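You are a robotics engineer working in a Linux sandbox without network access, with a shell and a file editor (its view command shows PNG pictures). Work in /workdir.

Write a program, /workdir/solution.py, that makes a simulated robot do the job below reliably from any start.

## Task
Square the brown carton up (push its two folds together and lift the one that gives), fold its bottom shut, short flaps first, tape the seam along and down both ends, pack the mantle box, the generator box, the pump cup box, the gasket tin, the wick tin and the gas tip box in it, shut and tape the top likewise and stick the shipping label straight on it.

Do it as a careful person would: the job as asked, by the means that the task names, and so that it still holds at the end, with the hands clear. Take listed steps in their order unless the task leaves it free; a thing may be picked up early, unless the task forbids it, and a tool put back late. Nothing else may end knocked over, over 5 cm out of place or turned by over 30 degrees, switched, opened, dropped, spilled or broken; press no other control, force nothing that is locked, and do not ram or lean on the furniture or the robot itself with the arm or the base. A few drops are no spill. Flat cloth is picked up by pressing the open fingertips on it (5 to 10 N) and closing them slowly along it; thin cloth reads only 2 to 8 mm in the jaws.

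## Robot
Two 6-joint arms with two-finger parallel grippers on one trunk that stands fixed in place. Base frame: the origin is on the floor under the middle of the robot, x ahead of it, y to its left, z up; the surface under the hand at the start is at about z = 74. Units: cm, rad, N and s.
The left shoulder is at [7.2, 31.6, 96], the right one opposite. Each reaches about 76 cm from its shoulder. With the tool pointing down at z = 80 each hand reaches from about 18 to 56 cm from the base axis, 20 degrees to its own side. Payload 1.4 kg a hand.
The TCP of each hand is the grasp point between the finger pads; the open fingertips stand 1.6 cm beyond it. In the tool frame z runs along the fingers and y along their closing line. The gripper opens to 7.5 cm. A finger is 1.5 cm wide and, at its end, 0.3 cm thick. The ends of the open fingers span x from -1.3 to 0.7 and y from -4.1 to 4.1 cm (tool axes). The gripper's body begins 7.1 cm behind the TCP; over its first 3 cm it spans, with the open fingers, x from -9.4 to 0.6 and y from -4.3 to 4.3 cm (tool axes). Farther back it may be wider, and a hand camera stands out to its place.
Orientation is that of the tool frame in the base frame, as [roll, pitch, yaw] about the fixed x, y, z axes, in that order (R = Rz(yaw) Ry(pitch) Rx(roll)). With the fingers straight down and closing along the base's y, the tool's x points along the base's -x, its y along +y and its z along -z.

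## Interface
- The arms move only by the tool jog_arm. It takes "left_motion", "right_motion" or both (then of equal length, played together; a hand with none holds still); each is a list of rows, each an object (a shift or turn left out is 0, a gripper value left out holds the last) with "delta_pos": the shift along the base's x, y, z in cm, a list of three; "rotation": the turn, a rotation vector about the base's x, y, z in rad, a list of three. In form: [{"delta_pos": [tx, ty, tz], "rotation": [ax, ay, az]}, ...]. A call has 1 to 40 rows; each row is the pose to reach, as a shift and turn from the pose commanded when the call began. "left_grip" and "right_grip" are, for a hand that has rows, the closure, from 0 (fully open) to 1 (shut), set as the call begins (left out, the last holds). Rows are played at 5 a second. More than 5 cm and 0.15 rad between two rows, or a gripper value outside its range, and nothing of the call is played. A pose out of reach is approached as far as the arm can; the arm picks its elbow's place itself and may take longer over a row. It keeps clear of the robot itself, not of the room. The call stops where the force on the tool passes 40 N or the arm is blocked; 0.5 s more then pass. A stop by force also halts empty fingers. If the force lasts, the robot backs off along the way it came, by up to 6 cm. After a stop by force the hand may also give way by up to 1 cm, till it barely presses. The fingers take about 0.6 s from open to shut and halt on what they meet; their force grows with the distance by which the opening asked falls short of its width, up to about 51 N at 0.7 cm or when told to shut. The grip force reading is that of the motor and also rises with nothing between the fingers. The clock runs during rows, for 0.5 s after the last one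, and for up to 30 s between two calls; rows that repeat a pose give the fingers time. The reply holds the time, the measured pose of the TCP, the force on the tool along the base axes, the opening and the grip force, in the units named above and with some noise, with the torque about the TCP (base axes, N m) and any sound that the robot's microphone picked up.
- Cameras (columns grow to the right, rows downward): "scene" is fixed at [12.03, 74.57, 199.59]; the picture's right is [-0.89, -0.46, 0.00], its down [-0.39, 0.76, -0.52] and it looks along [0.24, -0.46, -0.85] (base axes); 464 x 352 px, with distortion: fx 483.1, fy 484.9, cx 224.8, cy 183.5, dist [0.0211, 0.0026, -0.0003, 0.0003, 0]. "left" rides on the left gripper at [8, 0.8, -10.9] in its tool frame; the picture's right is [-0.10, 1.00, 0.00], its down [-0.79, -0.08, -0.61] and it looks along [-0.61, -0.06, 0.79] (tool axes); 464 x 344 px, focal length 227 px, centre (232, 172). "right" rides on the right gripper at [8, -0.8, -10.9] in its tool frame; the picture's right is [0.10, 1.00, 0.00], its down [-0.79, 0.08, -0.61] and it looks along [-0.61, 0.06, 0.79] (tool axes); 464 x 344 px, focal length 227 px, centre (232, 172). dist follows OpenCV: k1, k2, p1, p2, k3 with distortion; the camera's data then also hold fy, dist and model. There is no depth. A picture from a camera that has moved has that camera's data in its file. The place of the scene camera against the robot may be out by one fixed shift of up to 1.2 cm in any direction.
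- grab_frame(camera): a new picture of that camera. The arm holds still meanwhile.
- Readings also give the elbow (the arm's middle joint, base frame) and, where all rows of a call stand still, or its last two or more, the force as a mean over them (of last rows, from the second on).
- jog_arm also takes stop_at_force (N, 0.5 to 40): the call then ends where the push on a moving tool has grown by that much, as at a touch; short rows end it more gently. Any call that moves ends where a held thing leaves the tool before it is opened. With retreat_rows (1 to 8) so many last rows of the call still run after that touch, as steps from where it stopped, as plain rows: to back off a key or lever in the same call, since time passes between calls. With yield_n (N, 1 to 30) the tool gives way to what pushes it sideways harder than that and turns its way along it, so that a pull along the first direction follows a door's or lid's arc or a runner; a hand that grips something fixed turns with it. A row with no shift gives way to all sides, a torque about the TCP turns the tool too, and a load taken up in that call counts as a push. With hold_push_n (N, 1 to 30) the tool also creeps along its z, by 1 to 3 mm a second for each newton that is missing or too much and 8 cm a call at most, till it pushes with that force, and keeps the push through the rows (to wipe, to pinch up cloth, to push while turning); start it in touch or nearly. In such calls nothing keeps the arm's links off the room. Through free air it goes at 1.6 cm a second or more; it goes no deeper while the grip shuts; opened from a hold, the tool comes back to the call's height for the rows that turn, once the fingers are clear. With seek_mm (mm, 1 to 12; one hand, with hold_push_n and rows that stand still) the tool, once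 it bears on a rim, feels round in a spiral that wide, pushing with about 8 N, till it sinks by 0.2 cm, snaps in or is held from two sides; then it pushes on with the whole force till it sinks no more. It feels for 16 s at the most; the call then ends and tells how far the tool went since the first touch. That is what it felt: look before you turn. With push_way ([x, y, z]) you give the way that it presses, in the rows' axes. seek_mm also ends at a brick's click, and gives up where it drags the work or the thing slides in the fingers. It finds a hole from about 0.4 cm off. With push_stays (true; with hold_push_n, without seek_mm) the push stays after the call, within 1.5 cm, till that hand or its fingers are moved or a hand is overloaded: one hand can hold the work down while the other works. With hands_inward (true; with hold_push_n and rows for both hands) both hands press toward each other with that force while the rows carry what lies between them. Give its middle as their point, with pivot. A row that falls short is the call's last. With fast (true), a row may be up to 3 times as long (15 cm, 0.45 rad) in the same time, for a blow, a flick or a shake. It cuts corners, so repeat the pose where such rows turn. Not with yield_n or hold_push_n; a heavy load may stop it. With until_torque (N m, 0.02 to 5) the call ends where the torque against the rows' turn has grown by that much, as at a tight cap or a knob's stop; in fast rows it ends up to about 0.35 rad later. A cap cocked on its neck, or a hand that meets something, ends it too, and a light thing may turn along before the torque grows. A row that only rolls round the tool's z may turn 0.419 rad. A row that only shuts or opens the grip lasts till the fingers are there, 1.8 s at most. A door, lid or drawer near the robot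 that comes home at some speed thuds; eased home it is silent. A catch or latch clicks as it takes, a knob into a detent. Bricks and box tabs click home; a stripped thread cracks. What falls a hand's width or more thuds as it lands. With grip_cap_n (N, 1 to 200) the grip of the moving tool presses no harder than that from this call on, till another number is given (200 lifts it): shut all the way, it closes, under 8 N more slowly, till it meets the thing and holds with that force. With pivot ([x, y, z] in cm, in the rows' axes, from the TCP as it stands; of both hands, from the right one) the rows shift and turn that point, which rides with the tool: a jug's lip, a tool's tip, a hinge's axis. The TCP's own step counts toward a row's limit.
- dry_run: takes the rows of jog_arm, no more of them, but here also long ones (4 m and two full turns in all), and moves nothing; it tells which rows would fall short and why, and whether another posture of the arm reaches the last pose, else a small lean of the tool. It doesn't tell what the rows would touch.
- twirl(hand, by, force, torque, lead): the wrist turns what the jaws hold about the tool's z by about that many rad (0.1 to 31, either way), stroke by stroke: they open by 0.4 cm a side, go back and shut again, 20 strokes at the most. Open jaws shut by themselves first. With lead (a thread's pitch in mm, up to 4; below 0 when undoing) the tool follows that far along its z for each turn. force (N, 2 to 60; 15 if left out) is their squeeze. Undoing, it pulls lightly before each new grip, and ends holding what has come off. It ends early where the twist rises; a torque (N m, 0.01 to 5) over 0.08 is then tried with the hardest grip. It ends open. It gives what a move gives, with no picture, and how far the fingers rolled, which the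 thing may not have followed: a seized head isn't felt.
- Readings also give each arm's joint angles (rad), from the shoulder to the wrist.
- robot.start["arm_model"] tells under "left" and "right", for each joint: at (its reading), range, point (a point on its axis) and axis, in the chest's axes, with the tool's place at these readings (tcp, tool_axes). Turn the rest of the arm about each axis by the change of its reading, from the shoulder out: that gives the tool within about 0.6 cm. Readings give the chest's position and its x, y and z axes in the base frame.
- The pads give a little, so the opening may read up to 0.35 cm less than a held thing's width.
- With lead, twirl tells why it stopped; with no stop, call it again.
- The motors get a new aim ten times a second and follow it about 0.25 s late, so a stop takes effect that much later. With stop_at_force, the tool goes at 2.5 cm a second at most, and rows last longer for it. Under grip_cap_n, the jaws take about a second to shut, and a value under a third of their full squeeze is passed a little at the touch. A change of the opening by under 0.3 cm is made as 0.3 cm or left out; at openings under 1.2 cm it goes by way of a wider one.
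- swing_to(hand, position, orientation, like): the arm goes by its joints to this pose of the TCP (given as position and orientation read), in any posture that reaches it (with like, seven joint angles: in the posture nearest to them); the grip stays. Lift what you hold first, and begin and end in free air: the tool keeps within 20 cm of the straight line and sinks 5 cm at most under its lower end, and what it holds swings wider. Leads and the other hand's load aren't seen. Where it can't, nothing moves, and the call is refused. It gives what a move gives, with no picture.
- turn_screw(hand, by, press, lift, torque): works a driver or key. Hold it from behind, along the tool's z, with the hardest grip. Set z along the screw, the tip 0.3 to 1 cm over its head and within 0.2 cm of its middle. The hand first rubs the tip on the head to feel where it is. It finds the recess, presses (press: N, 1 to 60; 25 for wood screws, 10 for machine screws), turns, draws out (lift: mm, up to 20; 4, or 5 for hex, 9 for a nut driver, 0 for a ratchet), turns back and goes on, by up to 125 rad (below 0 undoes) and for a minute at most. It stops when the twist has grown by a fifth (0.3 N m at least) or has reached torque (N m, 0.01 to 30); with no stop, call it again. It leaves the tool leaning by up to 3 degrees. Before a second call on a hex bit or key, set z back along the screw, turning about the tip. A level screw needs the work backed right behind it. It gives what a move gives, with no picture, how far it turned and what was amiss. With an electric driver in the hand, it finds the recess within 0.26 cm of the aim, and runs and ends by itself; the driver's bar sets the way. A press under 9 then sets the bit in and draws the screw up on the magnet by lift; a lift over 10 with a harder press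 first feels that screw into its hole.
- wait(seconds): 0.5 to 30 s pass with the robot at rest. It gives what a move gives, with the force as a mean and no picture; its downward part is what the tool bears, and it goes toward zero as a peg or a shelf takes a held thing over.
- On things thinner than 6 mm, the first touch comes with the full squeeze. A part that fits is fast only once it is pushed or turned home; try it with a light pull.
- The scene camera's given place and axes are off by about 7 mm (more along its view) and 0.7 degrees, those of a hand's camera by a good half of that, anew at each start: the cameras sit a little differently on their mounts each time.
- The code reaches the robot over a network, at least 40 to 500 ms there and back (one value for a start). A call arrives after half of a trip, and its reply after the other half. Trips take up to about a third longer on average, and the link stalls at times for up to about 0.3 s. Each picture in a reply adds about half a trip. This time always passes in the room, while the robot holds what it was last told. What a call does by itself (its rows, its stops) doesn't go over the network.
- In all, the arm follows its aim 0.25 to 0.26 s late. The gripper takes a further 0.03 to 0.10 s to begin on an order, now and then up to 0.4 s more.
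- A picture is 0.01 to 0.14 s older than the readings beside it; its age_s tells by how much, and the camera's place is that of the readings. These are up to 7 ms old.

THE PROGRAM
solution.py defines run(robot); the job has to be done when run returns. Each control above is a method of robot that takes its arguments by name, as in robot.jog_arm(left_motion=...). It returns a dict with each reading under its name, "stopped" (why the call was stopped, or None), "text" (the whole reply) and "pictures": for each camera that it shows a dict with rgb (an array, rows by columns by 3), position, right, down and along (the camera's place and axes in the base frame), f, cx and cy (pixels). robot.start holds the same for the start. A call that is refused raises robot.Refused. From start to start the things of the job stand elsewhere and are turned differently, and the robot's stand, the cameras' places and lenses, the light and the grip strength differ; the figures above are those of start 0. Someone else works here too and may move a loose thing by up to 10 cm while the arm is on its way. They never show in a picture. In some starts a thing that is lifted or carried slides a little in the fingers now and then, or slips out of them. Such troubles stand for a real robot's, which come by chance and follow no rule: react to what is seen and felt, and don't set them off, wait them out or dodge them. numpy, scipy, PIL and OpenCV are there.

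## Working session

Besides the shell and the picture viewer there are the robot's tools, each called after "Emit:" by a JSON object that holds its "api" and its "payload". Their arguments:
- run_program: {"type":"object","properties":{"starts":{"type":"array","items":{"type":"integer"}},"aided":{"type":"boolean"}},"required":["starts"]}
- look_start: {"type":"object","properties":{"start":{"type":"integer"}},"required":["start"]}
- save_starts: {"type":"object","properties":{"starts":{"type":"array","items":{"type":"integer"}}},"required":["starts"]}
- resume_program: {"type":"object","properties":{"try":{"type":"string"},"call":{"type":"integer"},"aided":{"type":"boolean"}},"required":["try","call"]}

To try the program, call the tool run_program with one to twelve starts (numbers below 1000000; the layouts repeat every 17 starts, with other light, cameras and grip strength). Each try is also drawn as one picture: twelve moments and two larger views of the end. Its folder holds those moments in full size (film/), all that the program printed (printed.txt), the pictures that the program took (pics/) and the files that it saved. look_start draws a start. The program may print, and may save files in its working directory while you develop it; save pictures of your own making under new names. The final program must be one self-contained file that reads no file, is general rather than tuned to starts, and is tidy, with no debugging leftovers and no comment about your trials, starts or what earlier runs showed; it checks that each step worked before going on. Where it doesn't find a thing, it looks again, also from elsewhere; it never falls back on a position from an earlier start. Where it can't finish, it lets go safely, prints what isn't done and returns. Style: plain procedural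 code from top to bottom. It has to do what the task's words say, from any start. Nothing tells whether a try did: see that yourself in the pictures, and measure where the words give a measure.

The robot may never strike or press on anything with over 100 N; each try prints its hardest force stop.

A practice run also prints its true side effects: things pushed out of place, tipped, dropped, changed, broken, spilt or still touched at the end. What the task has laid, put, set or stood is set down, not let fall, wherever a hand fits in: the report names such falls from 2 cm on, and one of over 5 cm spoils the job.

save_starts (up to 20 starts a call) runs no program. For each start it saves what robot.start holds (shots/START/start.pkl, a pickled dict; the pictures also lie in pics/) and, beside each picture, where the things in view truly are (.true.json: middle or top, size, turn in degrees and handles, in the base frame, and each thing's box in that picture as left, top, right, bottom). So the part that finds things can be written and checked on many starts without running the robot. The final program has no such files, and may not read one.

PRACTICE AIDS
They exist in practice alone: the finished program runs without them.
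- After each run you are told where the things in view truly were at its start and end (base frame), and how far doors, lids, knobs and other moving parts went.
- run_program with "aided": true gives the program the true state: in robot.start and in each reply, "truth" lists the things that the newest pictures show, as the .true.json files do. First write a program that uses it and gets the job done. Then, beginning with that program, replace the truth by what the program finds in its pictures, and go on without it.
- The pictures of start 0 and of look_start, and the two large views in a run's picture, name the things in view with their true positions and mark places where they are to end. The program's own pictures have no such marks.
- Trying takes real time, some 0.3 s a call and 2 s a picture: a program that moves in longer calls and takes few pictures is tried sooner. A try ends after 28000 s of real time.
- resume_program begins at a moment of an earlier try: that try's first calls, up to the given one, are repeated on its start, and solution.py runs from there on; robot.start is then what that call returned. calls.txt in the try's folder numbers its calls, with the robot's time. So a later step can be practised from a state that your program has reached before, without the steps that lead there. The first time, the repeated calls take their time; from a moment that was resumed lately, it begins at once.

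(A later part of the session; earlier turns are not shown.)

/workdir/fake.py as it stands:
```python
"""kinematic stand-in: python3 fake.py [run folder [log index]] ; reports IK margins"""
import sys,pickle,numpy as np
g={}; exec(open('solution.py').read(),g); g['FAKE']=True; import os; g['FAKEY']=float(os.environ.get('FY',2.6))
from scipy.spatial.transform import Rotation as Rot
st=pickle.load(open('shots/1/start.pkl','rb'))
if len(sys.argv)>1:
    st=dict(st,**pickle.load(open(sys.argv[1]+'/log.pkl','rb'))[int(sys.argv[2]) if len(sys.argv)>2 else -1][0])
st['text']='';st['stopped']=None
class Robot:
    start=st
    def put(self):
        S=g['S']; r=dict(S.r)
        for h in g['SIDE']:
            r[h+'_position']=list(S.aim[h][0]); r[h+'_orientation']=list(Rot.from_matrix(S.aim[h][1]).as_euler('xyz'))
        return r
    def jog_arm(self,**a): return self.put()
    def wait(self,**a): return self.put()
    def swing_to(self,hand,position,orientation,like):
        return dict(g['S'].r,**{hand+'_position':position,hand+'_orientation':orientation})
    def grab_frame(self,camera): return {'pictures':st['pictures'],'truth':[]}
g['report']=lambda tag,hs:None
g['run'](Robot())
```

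```bash
cd /workdir; ls; wc -l lib0.py lib1.py lib2.py job.py mk.py fake.py; cat lib0.py lib1.py lib2.py
```

```text
__pycache__
an1.py
an10.py
an11.py
an12.py
an2.py
an3.py
an4.py
an5.py
an6.py
an7.py
an8.py
an9.py
dry2.pkl
e1.png
e1.py
e10.py
e11.py
e12.py
e13.py
e14.py
e15.py
e16.py
e17.py
e2.py
e20.py
e3.py
e4.py
e5.py
e6.py
e7.py
e8.py
e9.py
fake.py
h.png
job.py
job_a.py
kin.py
lay.py
lg.py
lib0.py
lib1.py
lib2.py
mk.py
mk.sh
mont.py
pics
runs
shots
solution.py
start0
t0.png
t1.png
t2.png
t3.png
v
warp.py
   87 lib0.py
  136 lib1.py
   11 lib2.py
  239 job.py
   23 mk.py
   22 fake.py
  518 total
import math, pickle
import cv2
import numpy as np
from scipy.spatial.transform import Rotation as Rot
np.set_printoptions(precision=2, suppress=True, linewidth=160)
SIDE = {'left': 1.0, 'right': -1.0}
X, Y, Z = np.eye(3)
TABLE = 74.0
def vec(*a): return np.array(a, float)
def unit(v):
    v = np.asarray(v, float)
    return v / np.linalg.norm(v)
def turn(axis, deg): return Rot.from_rotvec(unit(axis) * math.radians(deg)).as_matrix()
def tool(z, x):
    z = unit(z); x = np.asarray(x, float); x = unit(x - z * (x @ z))
    return np.array([x, np.cross(z, x), z]).T
R0 = np.array([[0, 0, 1.], [0, 1, 0], [-1, 0, 0]])
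LO = np.array([-2.58, -1.536, 0.035, -1.536, 0.035, -2.06]); HI = np.array([3.02, 2.06, 3.054, 1.536, 3.107, 2.06])
L1, L2, B2 = 26.4, math.hypot(24.5, 6), math.atan2(6, 24.5)
def wrap(a): return (a + math.pi) % (2 * math.pi) - math.pi
def ik(h, p, R):
    """joint angles (six), margin to the nearest limit in rad, and points of the arm"""
    s = SIDE[h]
    w = p - 16.63 * R[:, 2] - 4.4 * R[:, 0]
    d = w - vec(6, 30 * s, 95.98)
    a1 = math.atan2(d[1], d[0])
    c1, s1 = math.cos(a1), math.sin(a1)
    M = np.array([[c1, s1, 0], [-s1, c1, 0], [0, 0, 1]]) @ R @ R0.T
    a5 = math.asin(max(-1, min(1, M[1, 0])))
    pit = math.atan2(-M[2, 0], M[0, 0])
    a6 = math.atan2(-M[1, 2], M[1, 1])
    r = math.hypot(d[0], d[1]) - 2 - 7.4 * math.cos(pit); z = d[2] + 7.4 * math.sin(pit)
    D = math.hypot(r, z)
    c = (D * D - L1 * L1 - L2 * L2) / (2 * L1 * L2)
    e = math.acos(max(-1, min(1, c)))
    a2 = math.atan2(r, z) - math.atan2(L2 * math.sin(e), L1 + L2 * math.cos(e))
    a3 = e - (math.pi / 2 - B2)
    a4 = wrap(pit - a2 - a3)
    q = np.array([-s * a1, a2, a3 + math.pi / 2, a4, math.pi / 2 + s * a5, -s * a6])
    m = min((q - LO).min(), (HI - q).min(), (L1 + L2 - D) / 10)
    u = vec(c1, s1, 0); sh = vec(6, 30 * s, 95.98) + 2 * u
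    return q, m, np.array([sh, sh + L1 * (u * math.sin(a2) + Z * math.cos(a2)), sh + r * u + z * Z, w])
def Rof(o): return Rot.from_euler('xyz', o).as_matrix()
def rv(A, B): return Rot.from_matrix(B @ A.T).as_rotvec()
def fk(h, q):
    """TCP, tool axes, and each joint's point and axis"""
    s = SIDE[h]
    steps = [(vec(6, 30 * s, 95.98), -s * Z, q[0]), (2 * X, Y, q[1]), (L1 * Z, Y, q[2] - math.pi / 2), (vec(24.5, 0, 6), Y, q[3]),
             (7.4 * X, s * Z, q[4] - math.pi / 2), (0 * X, -s * X, q[5])]
    p, R, pts, axs = np.zeros(3), np.eye(3), [], []
    for off, ax, a in steps:
        p = p + R @ off; pts.append(p); axs.append(R @ ax)
        R = R @ Rot.from_rotvec(ax * a).as_matrix()
    return p + R @ vec(16.63, 0, -4.4), R @ R0, np.array(pts), np.array(axs)
def jac(h, q):
    p, R, pts, axs = fk(h, q)
    return np.vstack([np.cross(axs, p - pts).T / 100, axs.T])
KP = np.array([80, 80, 80, 10, 10, 10.])
def loaded(h, p, R, F, T=(0, 0, 0)):
    q = ik(h, np.asarray(p, float), R)[0]
    return fk(h, q + jac(h, q).T @ np.r_[F, T] / KP)[:2]
def outward(h, p): return unit((np.asarray(p, float) - vec(6, 30 * SIDE[h], 0)) * [1, 1, 0])
def lean(h, p, R, want=0.12):
    """R, leant away from the shoulder by as little as reaching p takes"""
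    ax = np.cross(outward(h, p), Z)
    for a in range(0, 62, 2):
        A = turn(ax, a) @ R
        if ik(h, np.asarray(p, float), A)[1] > want: break
    return A
def project(cam, P):
    d = np.asarray(P, float) - cam['position']
    z = d @ cam['along']; x = d @ cam['right'] / z; y = d @ cam['down'] / z
    if 'dist' in cam:
        k1, k2, p1, p2, k3 = cam['dist']; r2 = x * x + y * y; k = 1 + r2 * (k1 + r2 * (k2 + r2 * k3))
        x, y = x * k + 2 * p1 * x * y + p2 * (r2 + 2 * x * x), y * k + p1 * (r2 + 2 * y * y) + 2 * p2 * x * y
    return np.stack([cam['cx'] + cam['f'] * x, cam['cy'] + cam.get('fy', cam['f']) * y], -1)
CAPS=np.array([[4.01,-6.49,-3.39,-8.55,5.74,-.46,.21],[-4.43,.57,-7.07,-2.34,.46,-16.74,.73],[3.52,1.25,-8.02,11.33,.02,-11.65,.6],[-6,-10.24,-11.95,-.4,7.65,-9.77,.85],[1.47,-1.59,7.25,-6.7,-4.31,-4.29,.54],[-10.36,-5.82,-10.33,-13.29,4.26,-13.87,.59]])
def apart(P):
    c=[]
    for h in SIDE:
        p,R=P[h][:2]; m=vec(1,SIDE[h],1); J=ik(h,p,R)[2]
        c.append((np.r_[p+(CAPS[:,:3]*m)@R.T,J[:3]],np.r_[p+(CAPS[:,3:6]*m)@R.T,J[1:]],np.r_[CAPS[:,6],5.72,4.06,2.71]))
    (a,b,r),(c,d,q)=c; a=a[:,None];b=b[:,None]
    u=b-a;v=d-c;w=a-c; A=(u*u).sum(-1)+1e-9;B=(u*v).sum(-1);C=(v*v).sum(-1)+1e-9;D=(u*w).sum(-1);E=(v*w).sum(-1)
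    s=np.clip((B*E-C*D)/(A*C-B*B+1e-9),0,1); t=np.clip((B*s+E)/C,0,1); s=np.clip((B*t-D)/A,0,1)
    M=np.linalg.norm(w+s[...,None]*u-t[...,None]*v,axis=-1)-r[:,None]-q
    return M.min(),np.unravel_index(M.argmin(),M.shape)
BAND = np.array([4.5, 13, 9, 5, 5, 7]) * 1e-3
class S: pass
FAKE = False; FAKEY = 2.6
def init(robot):
    S.robot = robot; S.r = robot.start; S.n = 0; S.truth = {}; S.log = []; S.W = {}
    S.cmd, S.aim, S.off, S.bias = {}, {}, {}, {}
    for h in SIDE: resync(h)
def resync(h):
    S.cmd[h] = pose(h); S.aim[h] = pose(h) + (np.zeros(3),); S.off[h] = np.zeros(6); S.bias[h] = np.zeros(6); S.W['carry_' + h] = 0
def pose(h): return np.array(S.r[h + '_position'], float), Rof(S.r[h + '_orientation'])
def force(h): return np.array(S.r[h + '_contact_force'], float)
def fm(v, d=1): return '[' + ' '.join('%.*f' % (d, x) for x in v) + ']'
def extra(r):
    return ' | '.join(l[:170] for l in r['text'].split('\n') if not l.startswith(('clock', 'left_', 'right_', 'chest', 'stopped')) and 'joints allow' not in l and 'stops so far' not in l)
def report(tag, hs):
    S.log.append(({k: v for k, v in S.r.items() if k not in ('pictures', 'arm_model')}, dict(S.cmd), dict(S.aim)))
    pickle.dump(S.log, open('log.pkl', 'wb'))
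    if tag in ('#', 'fix') and not S.r['stopped'] and not extra(S.r): return
    for h in hs:
        p, R = pose(h)
        print('%d %s %s p%s e%s a%s F%s w%.2f' % (S.n, tag, h[0], fm(p), fm(p - S.aim[h][0]), fm(np.degrees(rv(S.aim[h][1], R)), 0), fm(force(h), 0), S.r[h + '_gripper_width']), *([(S.r['stopped'] or '')[:110], extra(S.r)] if h == hs[-1] else []))
def wrench(h, R, F):
    W, com, tip = S.W.get('load_' + h, (0, np.zeros(3), np.zeros(3)))
    W = S.W.get('carry_' + h, 0)
    return np.r_[F + W * Z, (np.cross(R @ com, W * Z) + np.cross(R @ tip, F)) / 100]
def path(moves, step=2.6, ang=0.08, grip=None, tag='', hold=0, **kw):
    """moves: hand -> list of (p, R[, F]); equal lengths"""
    hs = list(moves); aims = {h: [] for h in hs}; cur = {h: S.aim[h] for h in hs}
    for k in range(len(moves[hs[0]])):
        nxt = {h: (np.asarray(moves[h][k][0], float), moves[h][k][1], np.asarray(moves[h][k][2], float) if len(moves[h][k]) > 2 else np.zeros(3)) for h in hs}
        n = max(max(np.linalg.norm(nxt[h][0] - cur[h][0]) / step, np.linalg.norm(rv(cur[h][1], nxt[h][1])) / ang, np.linalg.norm(nxt[h][2] - cur[h][2]) / 1.8) for h in hs)
        n = max(1, math.ceil(n))
        for h in hs:
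            (p0, A, F0), (p1, B, F1) = cur[h], nxt[h]; w = rv(A, B)
            aims[h] += [(p0 + (p1 - p0) * i / n, Rot.from_rotvec(w * i / n).as_matrix() @ A, F0 + (F1 - F0) * i / n) for i in range(1, n + 1)]
        cur = nxt
    for h in hs: aims[h] += [aims[h][-1]] * hold
    for i in range(0, len(aims[hs[0]]), 40):
        a = dict(kw); worst = (9,); tr={h:[] for h in hs}
        for h in hs:
            p0, A = S.cmd[h]; q0 = ik(h, *S.aim[h][:2])[0]; rows = []
            for p, R, F in aims[h][i:i + 40]:
                q, m, _ = ik(h, p, R)
                if FAKE: m = min(m, (_[3][0] - 24 + (_[3][2] - 84) * 1.5) / 10 + .05) if _[3][2] < 90 else m
                if FAKE and m < worst[0]: worst = (m, h, p, q)
                if m < -.03 and not FAKE: raise RuntimeError('IK %s %s %s %s' % (h, tag, fm(p), fm(q, 2)))
                S.off[h] = np.clip(S.off[h] + 4 * (q - q0), -BAND, BAND); q0 = q
                W = S.W.get('carry_' + h, 0); S.W['carry_' + h] = W + np.clip(S.W.get('load_' + h, (0,))[0] - W, -.7, .7)
                c = fk(h, np.clip(q + S.off[h] + S.bias[h] + jac(h, q).T @ wrench(h, R, F) / KP, LO + .005, HI - .005))[:2]
                rows.append({'delta_pos': [float(v) for v in c[0] - p0], 'rotation': [float(v) for v in rv(A, c[1])]})
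                S.cmd[h] = c; S.aim[h] = (p, R, F); tr[h].append(c)
            a[h + '_motion'] = rows
            if grip and h in grip: a[h + '_grip'] = grip[h]
        if FAKE and worst[0] < .08: print('MARGIN %.2f' % worst[0], worst[1], tag, S.n, fm(worst[2]), fm(worst[3], 2))
        if FAKE:
            d,k=min((apart({h:tr[h][k] if h in hs else S.cmd[h] for h in SIDE}),k) for k in range(len(rows)))
            if d[0]<2: print('CLOSE %.1f pair %d%d call %d row %d/%d'%(d[0],*d[1],S.n,k,len(rows)),*[fm((tr[h][k] if h in hs else S.cmd[h])[0]) for h in SIDE])
        S.r = S.robot.jog_arm(**a); S.n += 1
        report(tag, hs)
        if S.r['stopped'] or 'out of reach' in S.r['text']:
            for h in (SIDE if S.r['stopped'] else hs): resync(h)
            return False
    return True
def go(h, p, R=None, F=(0, 0, 0), grip=None, **kw):
    return path({h: [(p, S.aim[h][1] if R is None else R, F)]}, grip=None if grip is None else {h: grip}, **kw)
def grip(h, g, hold=3, **kw): return go(h, *S.aim[h], grip=g, hold=hold, tag='grip', **kw)
def trim(h, tol=0.12, n=2):
    for i in range(n):
        p, R = pose(h)
        if np.linalg.norm(p - S.aim[h][0]) < tol: break
        e = ik(h, *S.aim[h][:2])[0] - ik(h, p, R)[0]
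        q = ik(h, *S.cmd[h])[0] - ik(h, p, R)[0]
        new = np.where(np.abs(e) > .002, np.sign(e) * BAND, S.off[h])
        S.bias[h] += np.where(new * S.off[h] > 0, e, 0); S.off[h] = new
        go(h, *S.aim[h], tag='fix')
def swing(h, p, R):
    q, m, _ = ik(h, np.asarray(p, float), R)
    if m < 0: print('  IK! swing', q)
    S.r = S.robot.swing_to(hand=h, position=[float(v) for v in p], orientation=[float(v) for v in Rot.from_matrix(R).as_euler('xyz')], like=[float(v) for v in np.insert(q, 2, 0)]); S.n += 1
    resync(h); S.cmd[h] = (np.asarray(p, float), R); S.aim[h] = S.cmd[h] + (np.zeros(3),); report('swing', [h])
def snap(c):
    r = S.robot.grab_frame(camera=c); S.n += 1
    S.truth = {o['name']: o for o in r.get('truth') or []}
    return r['pictures'][c]
def carton(all=False):
    t = S.truth
    s = ' '.join('%s=%.0f' % (''.join(w[0] for w in n.split()[2:]), o['now']) for n, o in t.items() if 'now' in o and 'carton' in n and 'back wall' not in n and (all or abs(o['now']) > 2.6) and 'right wall' not in n)
    for n in ['brown carton'] + ['red tape gun'] * ('load_right' in S.W):
        if n in t: s += ' | %s %s y%.0f t%.0f' % (n.split()[-1], fm(t[n]['centre']), t[n]['yaw'], t[n]['tilt'])
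    print('   T', S.n, s)
def flat(cam='scene'):
    if FAKE: return vec(50 if FAKEY>-10 else 54,FAKEY+7.5,74),-Y,X
    snap(cam);carton()
    o=S.truth['brown carton inside']; c=np.array(o['top']);c[2]=74
    u=turn(Z,o['yaw'])@X; n=np.cross(Z,u)
    return c+4.45*n,u,n
def touch(h, p, R, down=1.0):
    """p: where the TCP should meet the surface; returns the height at which it does"""
    go(h, p - down * Z, R, step=.35, tag='#', hold=1)
    return pose(h)[0][2]
def back(cam='scene'):
    """frame of the back wall: origin at flat-coordinates (0,0) on its inner face, columns u,n,m"""
    if FAKE: return np.zeros(3),np.eye(3)
    snap(cam); carton()
    o=S.truth['brown carton back wall']; n=-unit(o['axis']); d=np.array(o['pivot'])-o['centre']; d-=n*(d@n)
    u=turn(n,-.9)@unit(d); m=np.cross(u,n)
    return np.array(o['pivot'])-26*u, np.array([u,n,m]).T
def save(name, cam):
    c = snap(cam); cv2.imwrite(name + '.png', c['rgb'][:, :, ::-1]); return c
def look(h, at, frm, up):
    """tool pose that puts the camera of hand h at frm, looking at at; up: rough direction of the tool's x"""
    s = SIDE[h]; al = unit([-.61, -.06 * s, .79]); A = tool(al, X); B = tool(np.asarray(at, float) - frm, up); R = B @ A.T
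    return np.asarray(frm, float) - R @ vec(8, .8 * s, -10.9), R
def gun():
    o = S.truth['red tape gun']; f = turn(Z, o['yaw']) @ X; t = np.cross(Z, f)
    return np.array(o['centre']) + 14.15 * f - 5.05 * t, f, t
def ongun(roller, f, t, sig=30, a=19.5):
    s = np.cross(f, t); g = math.radians(sig)
    return roller - a * f + 2.8 * t, tool(f * math.sin(g) - s * math.cos(g), -f * math.cos(g) - s * math.sin(g))
def gunpose(roller, d, lam):
    l = math.radians(lam)
    return roller, -Z * math.cos(l) - d * math.sin(l), -d * math.cos(l) + Z * math.sin(l)
def box(cam='scene',guess=None):
    """centre and axes u,n,m of the squared carton"""
    if FAKE: return guess or (vec(45,-5,86.7),np.array([X,-Z,Y]).T)
    snap(cam); carton()
    o=S.truth['brown carton back wall']; n=-unit(o['axis']); d=np.array(o['pivot'])-o['centre']; d-=n*(d@n)
    u=turn(n,-.9)@unit(d); m=np.cross(u,n); t=math.radians(180-o['now'])
    return np.array(o['centre'])-7.5*(u*math.cos(t)+m*math.sin(t))-.18*m, np.array([u,n,m]).T
def margin(h,L): return min(ik(h,np.asarray(w[0],float),w[1])[1] for w in L)
def both(L,**kw):
    return path({h:[f(h) for f in L] for h in SIDE},**kw)
def effort(h):
    """force that the hand exerts, from the joints' deflection"""
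    q=ik(h,*pose(h))[0]; R=pose(h)[1]; d=ik(h,*S.cmd[h])[0]-q; w0=wrench(h,R,0*X); d-=jac(h,q).T@w0/KP; d=d-np.clip(d,-BAND*.7,BAND*.7); J=jac(h,q).T@np.array([wrench(h,R,e)-w0 for e in np.eye(3)]).T
    return np.linalg.lstsq(J/(KP*BAND)[:,None],d/BAND,rcond=None)[0]
def see(cam='scene'):
    if not FAKE: snap(cam); carton()
def frame(guess):
    if FAKE: return guess
    see(); o=S.truth['brown carton']; f=-turn(Z,o['yaw'])@X; w=np.cross(Z,f)
    return np.array(o['centre'])-7.67*w,f,w
def moment(a,width): return .11*width*(a-max(0,.62*(a-10)))
def jointwise(h,*L,n=8):
    """waypoints through the poses L, evenly spaced in the joints"""
    qs=[ik(h,*w[:2])[0] for w in (S.aim[h],)+L]
    return [fk(h,a+(b-a)*k/n)[:2] for a,b in zip(qs,qs[1:]) for k in range(1,n+1)]
```

```bash
cd /workdir; cat job.py; cat mk.py; cat fake.py
```

```text
PS=-12
def flapframe(u,n,b):
    b,ps=np.radians([b,PS]); d=n*np.cos(b)-Z*np.sin(b)
    return tool(d*np.cos(ps)+u*np.sin(ps),u)
def hook():
    c,u,n=flat(); S.W.update(c=c,u=u,n=n)
    P=tool(-Z+.5*n+.75*u,-n)
    def ap(z): return c+9*u+1.5*n+Z*z-1.5*P[:,2]
    R=flapframe(u,n,30)
    def at(nn,z,w=7.5,R=R): return c+14*u+nn*n+Z*z-1.6*R[:,2]+(w/2+.3)*R[:,1]*np.sign(R[2,1])-.5*R[:,0]
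    path({'left':[(ap(14)-10*u,P),(ap(3.5),P)],'right':[(at(-12,12)+6*u,R),(at(-14,3),R)]},tag='#',grip={'left':1,'right':0})
    path({'left':[(ap(.5),P),(ap(.5),P,-12*Z)]},step=.4,tag='#')
    zr=touch('right',at(-14,0),R)-at(0,0)[2]
    path({'right':[(at(-14,zr),R),(at(-11,zr),R)]},step=.4,tag='#')
    n0=(pose('right')[0]-at(0,0))@n
    go('right',at(n0+.1,zr+1.4),R,1*n+1*Z,step=.4,tag='#')
    go('right',at(n0+3,zr+.9),R,4*n+1*Z,step=.4,tag='#')
    n1=(pose('right')[0]-at(0,0))@n
    print('zr %.1f n0 %.1f n1 %.1f'%(zr,n0,n1))
    go('right',at(n1,zr+.7),R,step=.4,tag='#')
    path({'left':[(ap(.5),P),(ap(4),P),(ap(10)-12*u,P)]},step=2,tag='#')
    R2=flapframe(u,n,27)
    go('right',at(n1+1.2,zr+7.5,.4,R2),R2,step=1,grip=1,hold=4)
def square():
    u,n=S.W['u'],S.W['n']; gu,gn=13.5,-12
    far=(pose('right')[0]-gu*u+23.8*n)*[1,1,0]+74*Z
    def at(h,t,push=0,back=0,up=0):
        pit=np.interp(t,[60,100],[15,0]); T=turn(-u,pit); N,M=T@n,T@Z
        a=u*math.cos(math.radians(t))+M*math.sin(math.radians(t))
        fold=far-12.9*N+(np.interp(t,[35,90],[0,13])-11.2)*u+.35*M
        G=fold+15*a+(gu-4)*u+gn*N+np.interp(t,[0,30],[1.8,1])*M; C=fold-2*N
        F=unit(G-C)*push
        if h=='right': return G,flapframe(u,n,np.interp(t,[0,30],[27,20])+pit-15+np.interp(t,[100,130],[0,8])),-F-np.interp(t,[75,100],[0,6])*Z
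        R=tool(-Z+.4*n+np.interp(t,[40,100],[.05,.8])*u,-n)
        tip=C-(.4+back)*u; tip=tip+R[:,2]*(tip[2]-74.8)/-R[2,2]
        return tip-1.5*R[:,2]+up*Z,R,F
    path({'left':[at('left',2,0,4,9),at('left',2,0,3)]},tag='#',step=1.5)
    go('left',*at('left',2,0,-.5),step=.6,tag='#')
    both([lambda h:at(h,2,12)],step=.6,tag='#')
    for t,f in ((20,14),(40,13),(60,8),(80,4),(100,2)):
        both([lambda h:at(h,t,f)],step=.8,tag='#')
        if t in (40,60): see()
    both([lambda h:at(h,118,0,5,2),lambda h:at(h,134,0,10,3)],step=.7,tag='#'); see()
    p,R,_=S.aim['left']
    path({'right':[at('right',110),at('right',90)[:2]],'left':[(p+10*Z-4*u,R),(vec(35,25,102),R)]},step=1.2,tag='#')
def stand():
    u,n=S.W['u'],S.W['n']; C=S.W['C']=vec(47,-5,74)
    p,R=S.aim['right'][:2]
    Rg=np.array([u,n,Z])@flapframe(u,n,0)
    def at(pitch,yaw): return turn(Z,-yaw)@turn(Y,pitch)@np.array([-Y,X,Z]).T@Rg
    end=C+vec(1.5,-8.6,24.7)
    path({'right':[(p+5*Z,at(30,0)),(vec(38,(p[1]+end[1])/2,103),at(60,0)),(end+vec(-6,0,4),at(80,45)),(end+vec(-3,0,2),at(96,90))]},step=1.5,ang=.07,tag='#')
    go('right',end,turn(Y,-6)@at(96,90),step=.5,hold=2);see()
def true_up():
    B=pose('right')[0]*[1,1,0]+vec(-1.5,.7,96.5)
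    L=tool(vec(.15,-.4,-1),Y)
    def at(t,gap=0): return B-11*X+11*(turn(Z,t)@X)+(.6+gap)*X-1.5*L[:,2],L
    path({'left':[(at(74,3)[0]+vec(0,2,4.5),L),at(74,3)]},tag='#',step=1.5)
    go('left',*at(108),step=.6,tag='#',hold=2);see()
    go('left',*at(85,2),step=.8,tag='#')
    p,R=S.aim['right'][:2]
    go('right',p,R,grip=.7,hold=2,tag='#')
    path({'right':[(p+vec(-1.5,-1.5,5),tool(vec(.5,.3,-1),R[:,0]))],'left':[(at(85,2)[0]+vec(-2,6,6),tool(vec(.3,-.4,-1),Y))]},tag='#');see()
def arc(H,o,a,rho,off=0):
    r=math.radians(a)
    return H+rho*(Z*math.cos(r)-o*math.sin(r))+off*(o*math.cos(r)+Z*math.sin(r))
def tilted(d,deg): return d*math.sin(math.radians(deg))-Z*math.cos(math.radians(deg))
def show(a,h):
    if not FAKE: print(a,fm(effort(h),0),fm(pose(h)[0]-S.aim[h][0]),end='');see()
def brace(h,H,o,gap=0,up=0):
    """fingertips against the wall under the crease H, whose outward normal is o"""
    w=np.cross(Z,o); side=w*np.sign(w[1])*SIDE[h] if abs(o[0])>.7 else -X
    if o[0]>.7:
        p=H+(.9+gap)*o+1*side+(up-1.8)*Z; return p,lean(h,p,tool(.25*o-.75*side-Z,side))
    R=tool(-1.3*o-.6*side-Z,-Z) if o[0]<-.7 else tool(-1.5*o-Z,-Z)
    p=H+(.5+gap)*o+(up-1)*Z-1.5*R[:,2]
    return p,lean(h,p,R)
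def push(h,H,o,a,gap=0,k=1,wide=1):
    R=tool(tilted(-o,np.interp(a,[40,90,125],[50,35,15])),o)
    if wide>1: R=tool(R[:,2]+.35*X,o)
    F=-k*wide*(np.interp(a,[0,15,30,60,90],[0,6.5,6,2.5,0])*o+np.interp(a,[0,15,50,90,110,125],[0,3,3.5,4,4.5,5])*Z)
    return arc(H,o,a,np.interp(a,[20,70],[6 if wide==1 else 4.7,5.2]),.6+gap)-1.5*R[:,2],R,F
def park(C,hs=SIDE):
    P={h:C*[1,1,0]+vec(-3,19*SIDE[h],103) for h in hs}
    path({h:[(P[h],lean(h,P[h],tool(vec(.4,-.5*SIDE[h],-1),SIDE[h]*Y)))] for h in hs},tag='#',step=3,ang=.12)
def far_flap():
    C,f,w=frame((vec(47,-5,86.7),X,Y)); C[2]=91.8; H=C+11*f
    def at(a,gap=0,k=1):
        z=unit(np.interp(a,[0,40,90],[.35,.35,.4])*w-Z+np.interp(a,[0,40,90],[.95,.9,.25])*f); R=tool(z,-w)
        up=R[:,1]*np.sign(R[2,1]); V=k*np.interp(a,[0,10,30,60,90,110],[7,8,6,5,6,9])
        return (arc(H,f,a,7.5)+z+.4*up if a<=40 else arc(H,f,a,5,.5)-1.5*z)+gap*Z,R,-V*Z
    path({'left':[brace('left',C-11*f,-f,4,10),brace('left',C-11*f,-f,2.5)]},tag='#')
    path({'right':[at(0,3,0)],'left':[brace('left',C-11*f,-f,0)]},grip={'right':1,'left':1},tag='#')
    path({'right':[at(0,0,0),at(0)]},step=.6,tag='#')
    for a in (30,60,90,125):
        if not path({'right':[at(b) for b in (a-20,a-10,a)]},step=.6,tag='#',hold=2): break
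        show(a,'right')
    path({'right':[at(100,0,.4),at(90,0,0),at(80,4,0),at(60,10,0)],'left':[brace('left',C-11*f,-f,g,u) for g,u in ((1,0),(2,0),(4,5),(4,11))]},step=1.5,tag='#')
    park(C)
def fold(h,b,C,o,half,top,wide):
    """hand h folds the flap on the side o while hand b braces the opposite wall"""
    H,B=C+half*o,C-half*o
    over=lambda p,R,*F:(p*[1,1,0]+103*Z,lean(h,p*[1,1,0]+103*Z,R))
    path({h:[over(*push(h,H,o,0,4,0,wide)),push(h,H,o,0,3,0,wide)],b:[brace(b,B,-o,2.5,11),brace(b,B,-o,2.5)]},grip={h:.3 if wide==1 else 1,b:1 if wide==1 else .2},tag='#',step=2)
    path({b:[brace(b,B,-o)],h:[push(h,H,o,0,0,0,wide)]},step=.6,tag='#')
    last=0
    for a in top:
        L=[push(h,H,o,c,wide=wide) for c in np.linspace(last,a,4)[1:]]; last=a
        if not path({h:L,b:[brace(b,B,-o)+(-.8*o*(l[2]@o),) for l in L]},step=.6,tag='#',hold=2): break
        show(a,h)
    path({h:[push(h,H,o,75,0,0,wide),push(h,H,o,50,2,0,wide),over(*push(h,H,o,20,3,0,wide))],b:[brace(b,B,-o,1),brace(b,B,-o,2.5,2),brace(b,B,-o,2.5,11)]},step=1.5,tag='#')
    park(C)
def near_flap():
    C,f,w=frame((vec(47,-5,86.7),X,Y)); C[2]=91.8
    fold('right','left',C,-f,11,(15,30,60,90),1)
def crimp(sg):
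    C,f,w=frame((vec(47,-5,86.7),X,Y)); C[2]=91.8; o=sg*f; H=C+11*o-3.6*w
    def at(d,x):
        p=H-x*o-d*Z; R=lean('right',p+1.6*Z,tool(-Z-.06*w,-w),.08); return p-1.6*R[:,2],R
    path({'right':[at(-10,1.1),at(-5,1.1)]},grip={'right':.3},tag='#')
    for d,x,wd in ((-1.2,1.1,5.25),(-1.2,.9,6.4),(2.2,.9,6.4),(2.2,.9,4.4),(4.7,1,4.4),(4.7,.7,2.0),(2,1.2,4.6)):
        go('right',*at(d,x),-2.5*Z*(wd!=4.6),step=.6,tag='#',grip=1-wd/7.5,hold=3)
        if wd<4.5: show(wd,'right')
    path({'right':[at(-3,1.2),at(-10,1.2)]},step=1,tag='#');see()
def crimps(): crimp(-1);crimp(1);park(vec(45,-5,0))
def front_flap():
    C,f,w=frame((vec(47,-5,86.7),X,Y)); C[2]=92.1
    fold('left','right',C,w,7.5,(15,30,60,102),1.5)
def back_flap():
    C,f,w=frame((vec(47,-5,86.7),X,Y)); C[2]=92.1
    fold('right','left',C,-w,7.5,(15,30,60,102),1.5);see()
GUESS=(vec(42,-7.8,86.7),turn(Z,2)@X,turn(Z,2)@Y)
SIG=35
def slide():
    if not FAKE: see(); assert all(S.truth.get('brown carton %s bottom flap'%k,{'now':50})['now']>35 for k in ('front','back'))
    C,f,w=frame((vec(47.5,-7,86.7),turn(Z,12)@X,turn(Z,12)@Y)); C[2]=91; C2=vec(41,-7.8,91); w2=turn(Z,2)@Y
    def at(C,w,gap=0,up=0,F=0): return lambda h:brace(h,C+7.6*SIDE[h]*w,SIDE[h]*w,gap,up)+(-F*SIDE[h]*w,)
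    both([at(C,w,4,9),at(C,w,2.5)],tag='#',grip={'left':0,'right':0},step=2)
    both([at(C,w),at(C,w,F=3),at(C2,w2,F=3)],step=.6,ang=.04,tag='#',hold=2)
    C3,f3,w3=frame(GUESS); C2+=(GUESS[0]-C3)*[1,1,0]
    both([at(C2,w2,F=3)],step=.6,ang=.04,tag='#',hold=2)
    both([at(C2,w2),at(C2,w2,2),at(C2,w2,5,9)],step=1,tag='#');park(C2);see()
def gunat(roller,d,lam,F=0*X):
    L=[ongun(*gunpose(roller,turn(Z,a)@d,lam),SIG,18.7) for a in range(-10,11)]
    return L[np.argmax([min(ik('right',*l)[1],.18)-.001*abs(i-10) for i,l in enumerate(L)])]+(F,)
def roller():
    p,R=pose('right'); return p+R@S.W['load_right'][2]
def take_gun():
    for k in range(3):
        if FAKE: r,f,t=vec(67.6,-29.2,78.1),X,Y
        else:
            go('right',vec(44,-28,96),tool(vec(.35,0,-1),-X),tag='#',grip=0); see('right'); r,f,t=gun()
        S.W.setdefault('gun',(r,f,t)); p,R=ongun(r,f,t,SIG,18.7)
        path({'right':[(p-12*R[:,2]+6*Z,R),(p-5*R[:,2],R)]},tag='#',grip={'right':.2},grip_cap_n=200)
        go('right',p,R,step=.6,hold=2,tag='#'); grip('right',1,hold=5)
        S.W['load_right']=(5,R.T@(r-14*f+4*t-p),R.T@(r-p))
        for z in (3,11):
            ok=go('right',p+z*Z,R,step=.8,hold=2);see()
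            if not ok: break
        if ok: return
        S.W['load_right']=(0,0*X,0*X); S.W['carry_right']=0
    raise RuntimeError('no gun')
def hold(C,f,w,up=0,V=0,y=0):
    d=unit(f-.25*w); R=tool(tilted(d,38+1.5*up),-d); return C-2*f+y*w+(up-.06*V)*Z-1.6*R[:,2],R,-V*Z
def anchor(C,f,w,up=0,V=0,y=5.8):
    d=unit(.45*f-w); R=tool(tilted(d,42),-f-.45*w); return C+2*f+y*w+(up-.08*V)*Z-1.6*R[:,2],R,-V*Z
def press_flaps():
    C,f,w=frame(GUESS); C[2]=92.4
    path({'left':[hold(C,f,w,10),hold(C,f,w,5.5)]},grip={'left':0},tag='#')
    path({'left':[hold(C,f,w,3,1),hold(C,f,w,1.2,6)]},step=.5,tag='#');see()
    go('left',*hold(C,f,w,1.2,7),grip=.6,hold=4,tag='#');see()
    go('left',*hold(C,f,w,0,13),hold=1);see()
def gun_up():
    C,f,w=frame(GUESS); C[2]=92.4; S.W['box']=C,f,w; d=-f
    p,R=S.aim['right'][:2]
    L=jointwise('right',(p+vec(-4,0,8),turn(Y,-12)@R),gunat(C+16*f-19*w+6*Z,turn(Z,-12)@d,55),gunat(C+15*f-10*w+2*Z,turn(Z,-7)@d,28),gunat(C+14.5*f-2*Z,d,18),n=6)
    if FAKE: print('CLOSE',*[fm(p+R@S.W['load_right'][2],0) for p,R in L])
    path({'right':L},step=2,hold=2);see()
def troller():
    o=S.truth['red tape gun']; c=np.array(o['centre']); v=np.array(o['handles'][0])-c
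    s=turn(Z,o['yaw'])@-Y; s=turn(np.cross(Z,s),o['tilt']-90)@s; v=unit(v-s*(v@s)); f=turn(s,-13.8)@-v; t=np.cross(s,f)
    return c+14.15*f-5.05*t,f,t
def st(tag,*L,pic=None):
    C,f,w=S.W['box']; d=-f; M=np.array([f,w,Z])
    path({'right':[gunat(C+x*f+z*Z,d,l,H*f-V*Z) for x,z,l,H,V in L]},step=.5,ang=.05,tag='#',hold=2)
    if FAKE: return
    snap('scene'); T=S.truth
    if pic: save(pic,'right'); T=dict(T,**S.truth); S.truth=T
    r,n,t=troller(); print(tag,'read',fm(M@(roller()-C)),'true',fm(M@(r-C)),'lam %.0f'%np.degrees(np.arcsin(n@f)),fm(effort('right'),0),end='');carton()
def tape1():
    st('near',(13.5,-5,9,0,0))
    st('wall',(12.55,-5,9,0,0),(12.55,-5,9,-4,0))
    st('up',(12.55,-3,11,-4,0))
    st('up',(12.55,-1,15,-4,0))
    st('up',(12.55,0,15,-2,0),(12,1.8,15,-1.5,0))
    st('dn',(9,1.8,15,0,0),(9,1.2,15,0,3),(9,1,15,0,9))
def tape2():
    C,f,w=S.W['box']
    path({'left':[hold(C,f,w,-.4),hold(C-2*f,f,w,2,0,1),hold(C-2*f,f,w,3,0,10),anchor(C,f,w,2.5,0,9),anchor(C,f,w,1.5)]},step=1.5,tag='#');see()
    path({'left':[anchor(C,f,w),anchor(C,f,w,0,11)]},step=.5,tag='#',grip={'left':1});see()
    st('top',(3,1,25,-1,9),(-3,1,30,-1,9))
    st('top',(-9,1.2,38,-1,8),pic='t2')
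    st('top',(-11,1.2,38,-1,3))
    st('over',(-14,1.2,40,-1,0))
    st('down',(-13.5,-5.4,40,0,1))
    st('wall',(-12.55,-5.4,40,4,1),pic='t3')
    st('cut',(-12.55,-5.4,28,3,1))
    st('cut',(-13,-5.4,18,3,1))
    st('off',(-16,-5.4,18,0,0),pic='t4')
def put_gun():
    C,f,w=S.W['box']; d=-f; r,gf,gt=S.W['gun']; p,R=ongun(r,gf,gt,SIG,18.7)
    path({'left':[anchor(C,f,w),anchor(C,f,w,4,0,10),anchor(C,f,w,8,0,22)]},step=2,tag='#')
    L=jointwise('right',gunat(C-15*f+2*Z,d,30)[:2],gunat(C-8*f+5*Z,d,40)[:2],gunat(C+10*f-8*w+7*Z,d,60)[:2],(p+vec(-4,0,19),turn(Y,-12)@R),(p+8*Z,R),n=6)
    if FAKE: print('CLOSE',*[fm(p+R@S.W['load_right'][2],0) for p,R in L])
    path({'right':L},step=2.5,hold=2,tag='#');trim('right');see()
    go('right',p+.3*Z,R,step=.6,tag='#'); S.W['load_right']=(0,0*X,0*X)
    go('right',p,R,hold=8,tag='#'); grip('right',.3)
    path({'right':[(p-6*R[:,2],R),(p-12*R[:,2]+8*Z,R)]},tag='#');see()
def inspect():
    C,f,w=S.W['box']
    go('right',*look('right',C-11*f-3*Z,C+vec(-24,-12,6),-Z),tag='#',grip=0); save('e1','right')
    go('right',vec(36,-26,100),tool(vec(.4,.3,-1),-Y),tag='#')
def clamp(h,G,w,th,gap=0,F=0):
    """hand h on the long wall, on the axis w through G, pitched forward by th"""
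    o=SIDE[h]*w; R=turn(w,-th)@tool(tilted(-o,48),o)
    return G+(8.2+gap)*o-1.5*R[:,2],R,-F*o
def roll(G,w,G2,w2,top):
    both([lambda h:clamp(h,G+8*Z,w,60,7),lambda h:clamp(h,G,w,85,3)],grip={'left':.45,'right':.45},tag='#',step=2.5,ang=.1)
    both([lambda h:clamp(h,G,w,85),lambda h:clamp(h,G,w,85,0,6)],step=.6,tag='#',hold=2);see()
    M=(G+G2)/2*[1,1,0]+top*Z
    both([lambda h:clamp(h,G+2*Z,w,85,0,6),lambda h:clamp(h,M,w2,55,0,6),lambda h:clamp(h,M,w2,25,0,6),lambda h:clamp(h,G2+1.5*Z,w2,-5,0,6)],step=1,ang=.06,tag='#',hold=2);see()
    both([lambda h:clamp(h,G2-.5*Z,w2,-5,0,6),lambda h:clamp(h,G2-.5*Z,w2,-5)],step=.5,tag='#',hold=1)
    both([lambda h:clamp(h,G2,w2,-5,3),lambda h:clamp(h,G2+8*Z,w2,20,7)],step=1.5,tag='#');see()
def flip1():
    C,f,w=frame(GUESS); C[2]=86.7
    roll(C+1*f,w,vec(47,1,84.4),Y,93)
def flip2():
    roll(vec(45,1,86.4),Y,vec(44,1,81.4),Y,91)
STAGES=[hook,square,stand,true_up,far_flap,near_flap,crimps,front_flap,back_flap,slide,take_gun,press_flaps,gun_up,tape1,tape2,put_gun,inspect,flip1,flip2]
"""python3 mk.py [run folder, last stage done [, stage to stop after]] -> solution.py"""
import sys,pickle,base64,os,py_compile
src=''.join(open(f).read() for f in ('lib0.py','lib1.py','lib2.py','job.py'))
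blob=None; a=sys.argv[1:]
if a and a[0].startswith('runs'):
    st=pickle.load(open(a[0]+'/states.pkl','rb'))[a[1]]; a=a[2:]
    blob=base64.b64encode(pickle.dumps(st)).decode(); print('resume call',st['n'])
src+='\nBLOB=%r\nSTOP=%r\n'%(blob,a[0] if a else None)+'''
def run(robot):
    import base64
    init(robot); names=[f.__name__ for f in STAGES]; k=0; states={}
    if BLOB:
        st=pickle.loads(base64.b64decode(BLOB)); k=names.index(st.pop('stage'))+1; r=st.pop('r')
        for a,v in st.items(): setattr(S,a,v)
        if FAKE: S.r=dict(S.r,**r)
    for f in STAGES[k:]:
        print('--',f.__name__,S.n); f()
        states[f.__name__]=pickle.loads(pickle.dumps(dict({a:getattr(S,a) for a in ('cmd','aim','off','bias','n','W')},stage=f.__name__,r={k:v for k,v in S.r.items() if k not in ('pictures','arm_model','truth')})))
        if not FAKE: pickle.dump(states,open('states.pkl','wb'))
        if f.__name__==STOP: break
'''
open('solution.py','w').write(src); py_compile.compile('solution.py',doraise=True)
os.system('python3 fake.py 2>&1 | grep -E "^--|MARGIN|Error|line|CLOSE"')
"""kinematic stand-in: python3 fake.py [run folder [log index]] ; reports IK margins"""
import sys,pickle,numpy as np
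g={}; exec(open('solution.py').read(),g); g['FAKE']=True; import os; g['FAKEY']=float(os.environ.get('FY',2.6))
from scipy.spatial.transform import Rotation as Rot
st=pickle.load(open('shots/1/start.pkl','rb'))
if len(sys.argv)>1:
    st=dict(st,**pickle.load(open(sys.argv[1]+'/log.pkl','rb'))[int(sys.argv[2]) if len(sys.argv)>2 else -1][0])
st['text']='';st['stopped']=None
class Robot:
    start=st
    def put(self):
        S=g['S']; r=dict(S.r)
        for h in g['SIDE']:
            r[h+'_position']=list(S.aim[h][0]); r[h+'_orientation']=list(Rot.from_matrix(S.aim[h][1]).as_euler('xyz'))
        return r
    def jog_arm(self,**a): return self.put()
    def wait(self,**a): return self.put()
    def swing_to(self,hand,position,orientation,like):
        return dict(g['S'].r,**{hand+'_position':position,hand+'_orientation':orientation})
    def grab_frame(self,camera): return {'pictures':st['pictures'],'truth':[]}
g['report']=lambda tag,hs:None
g['run'](Robot())
```

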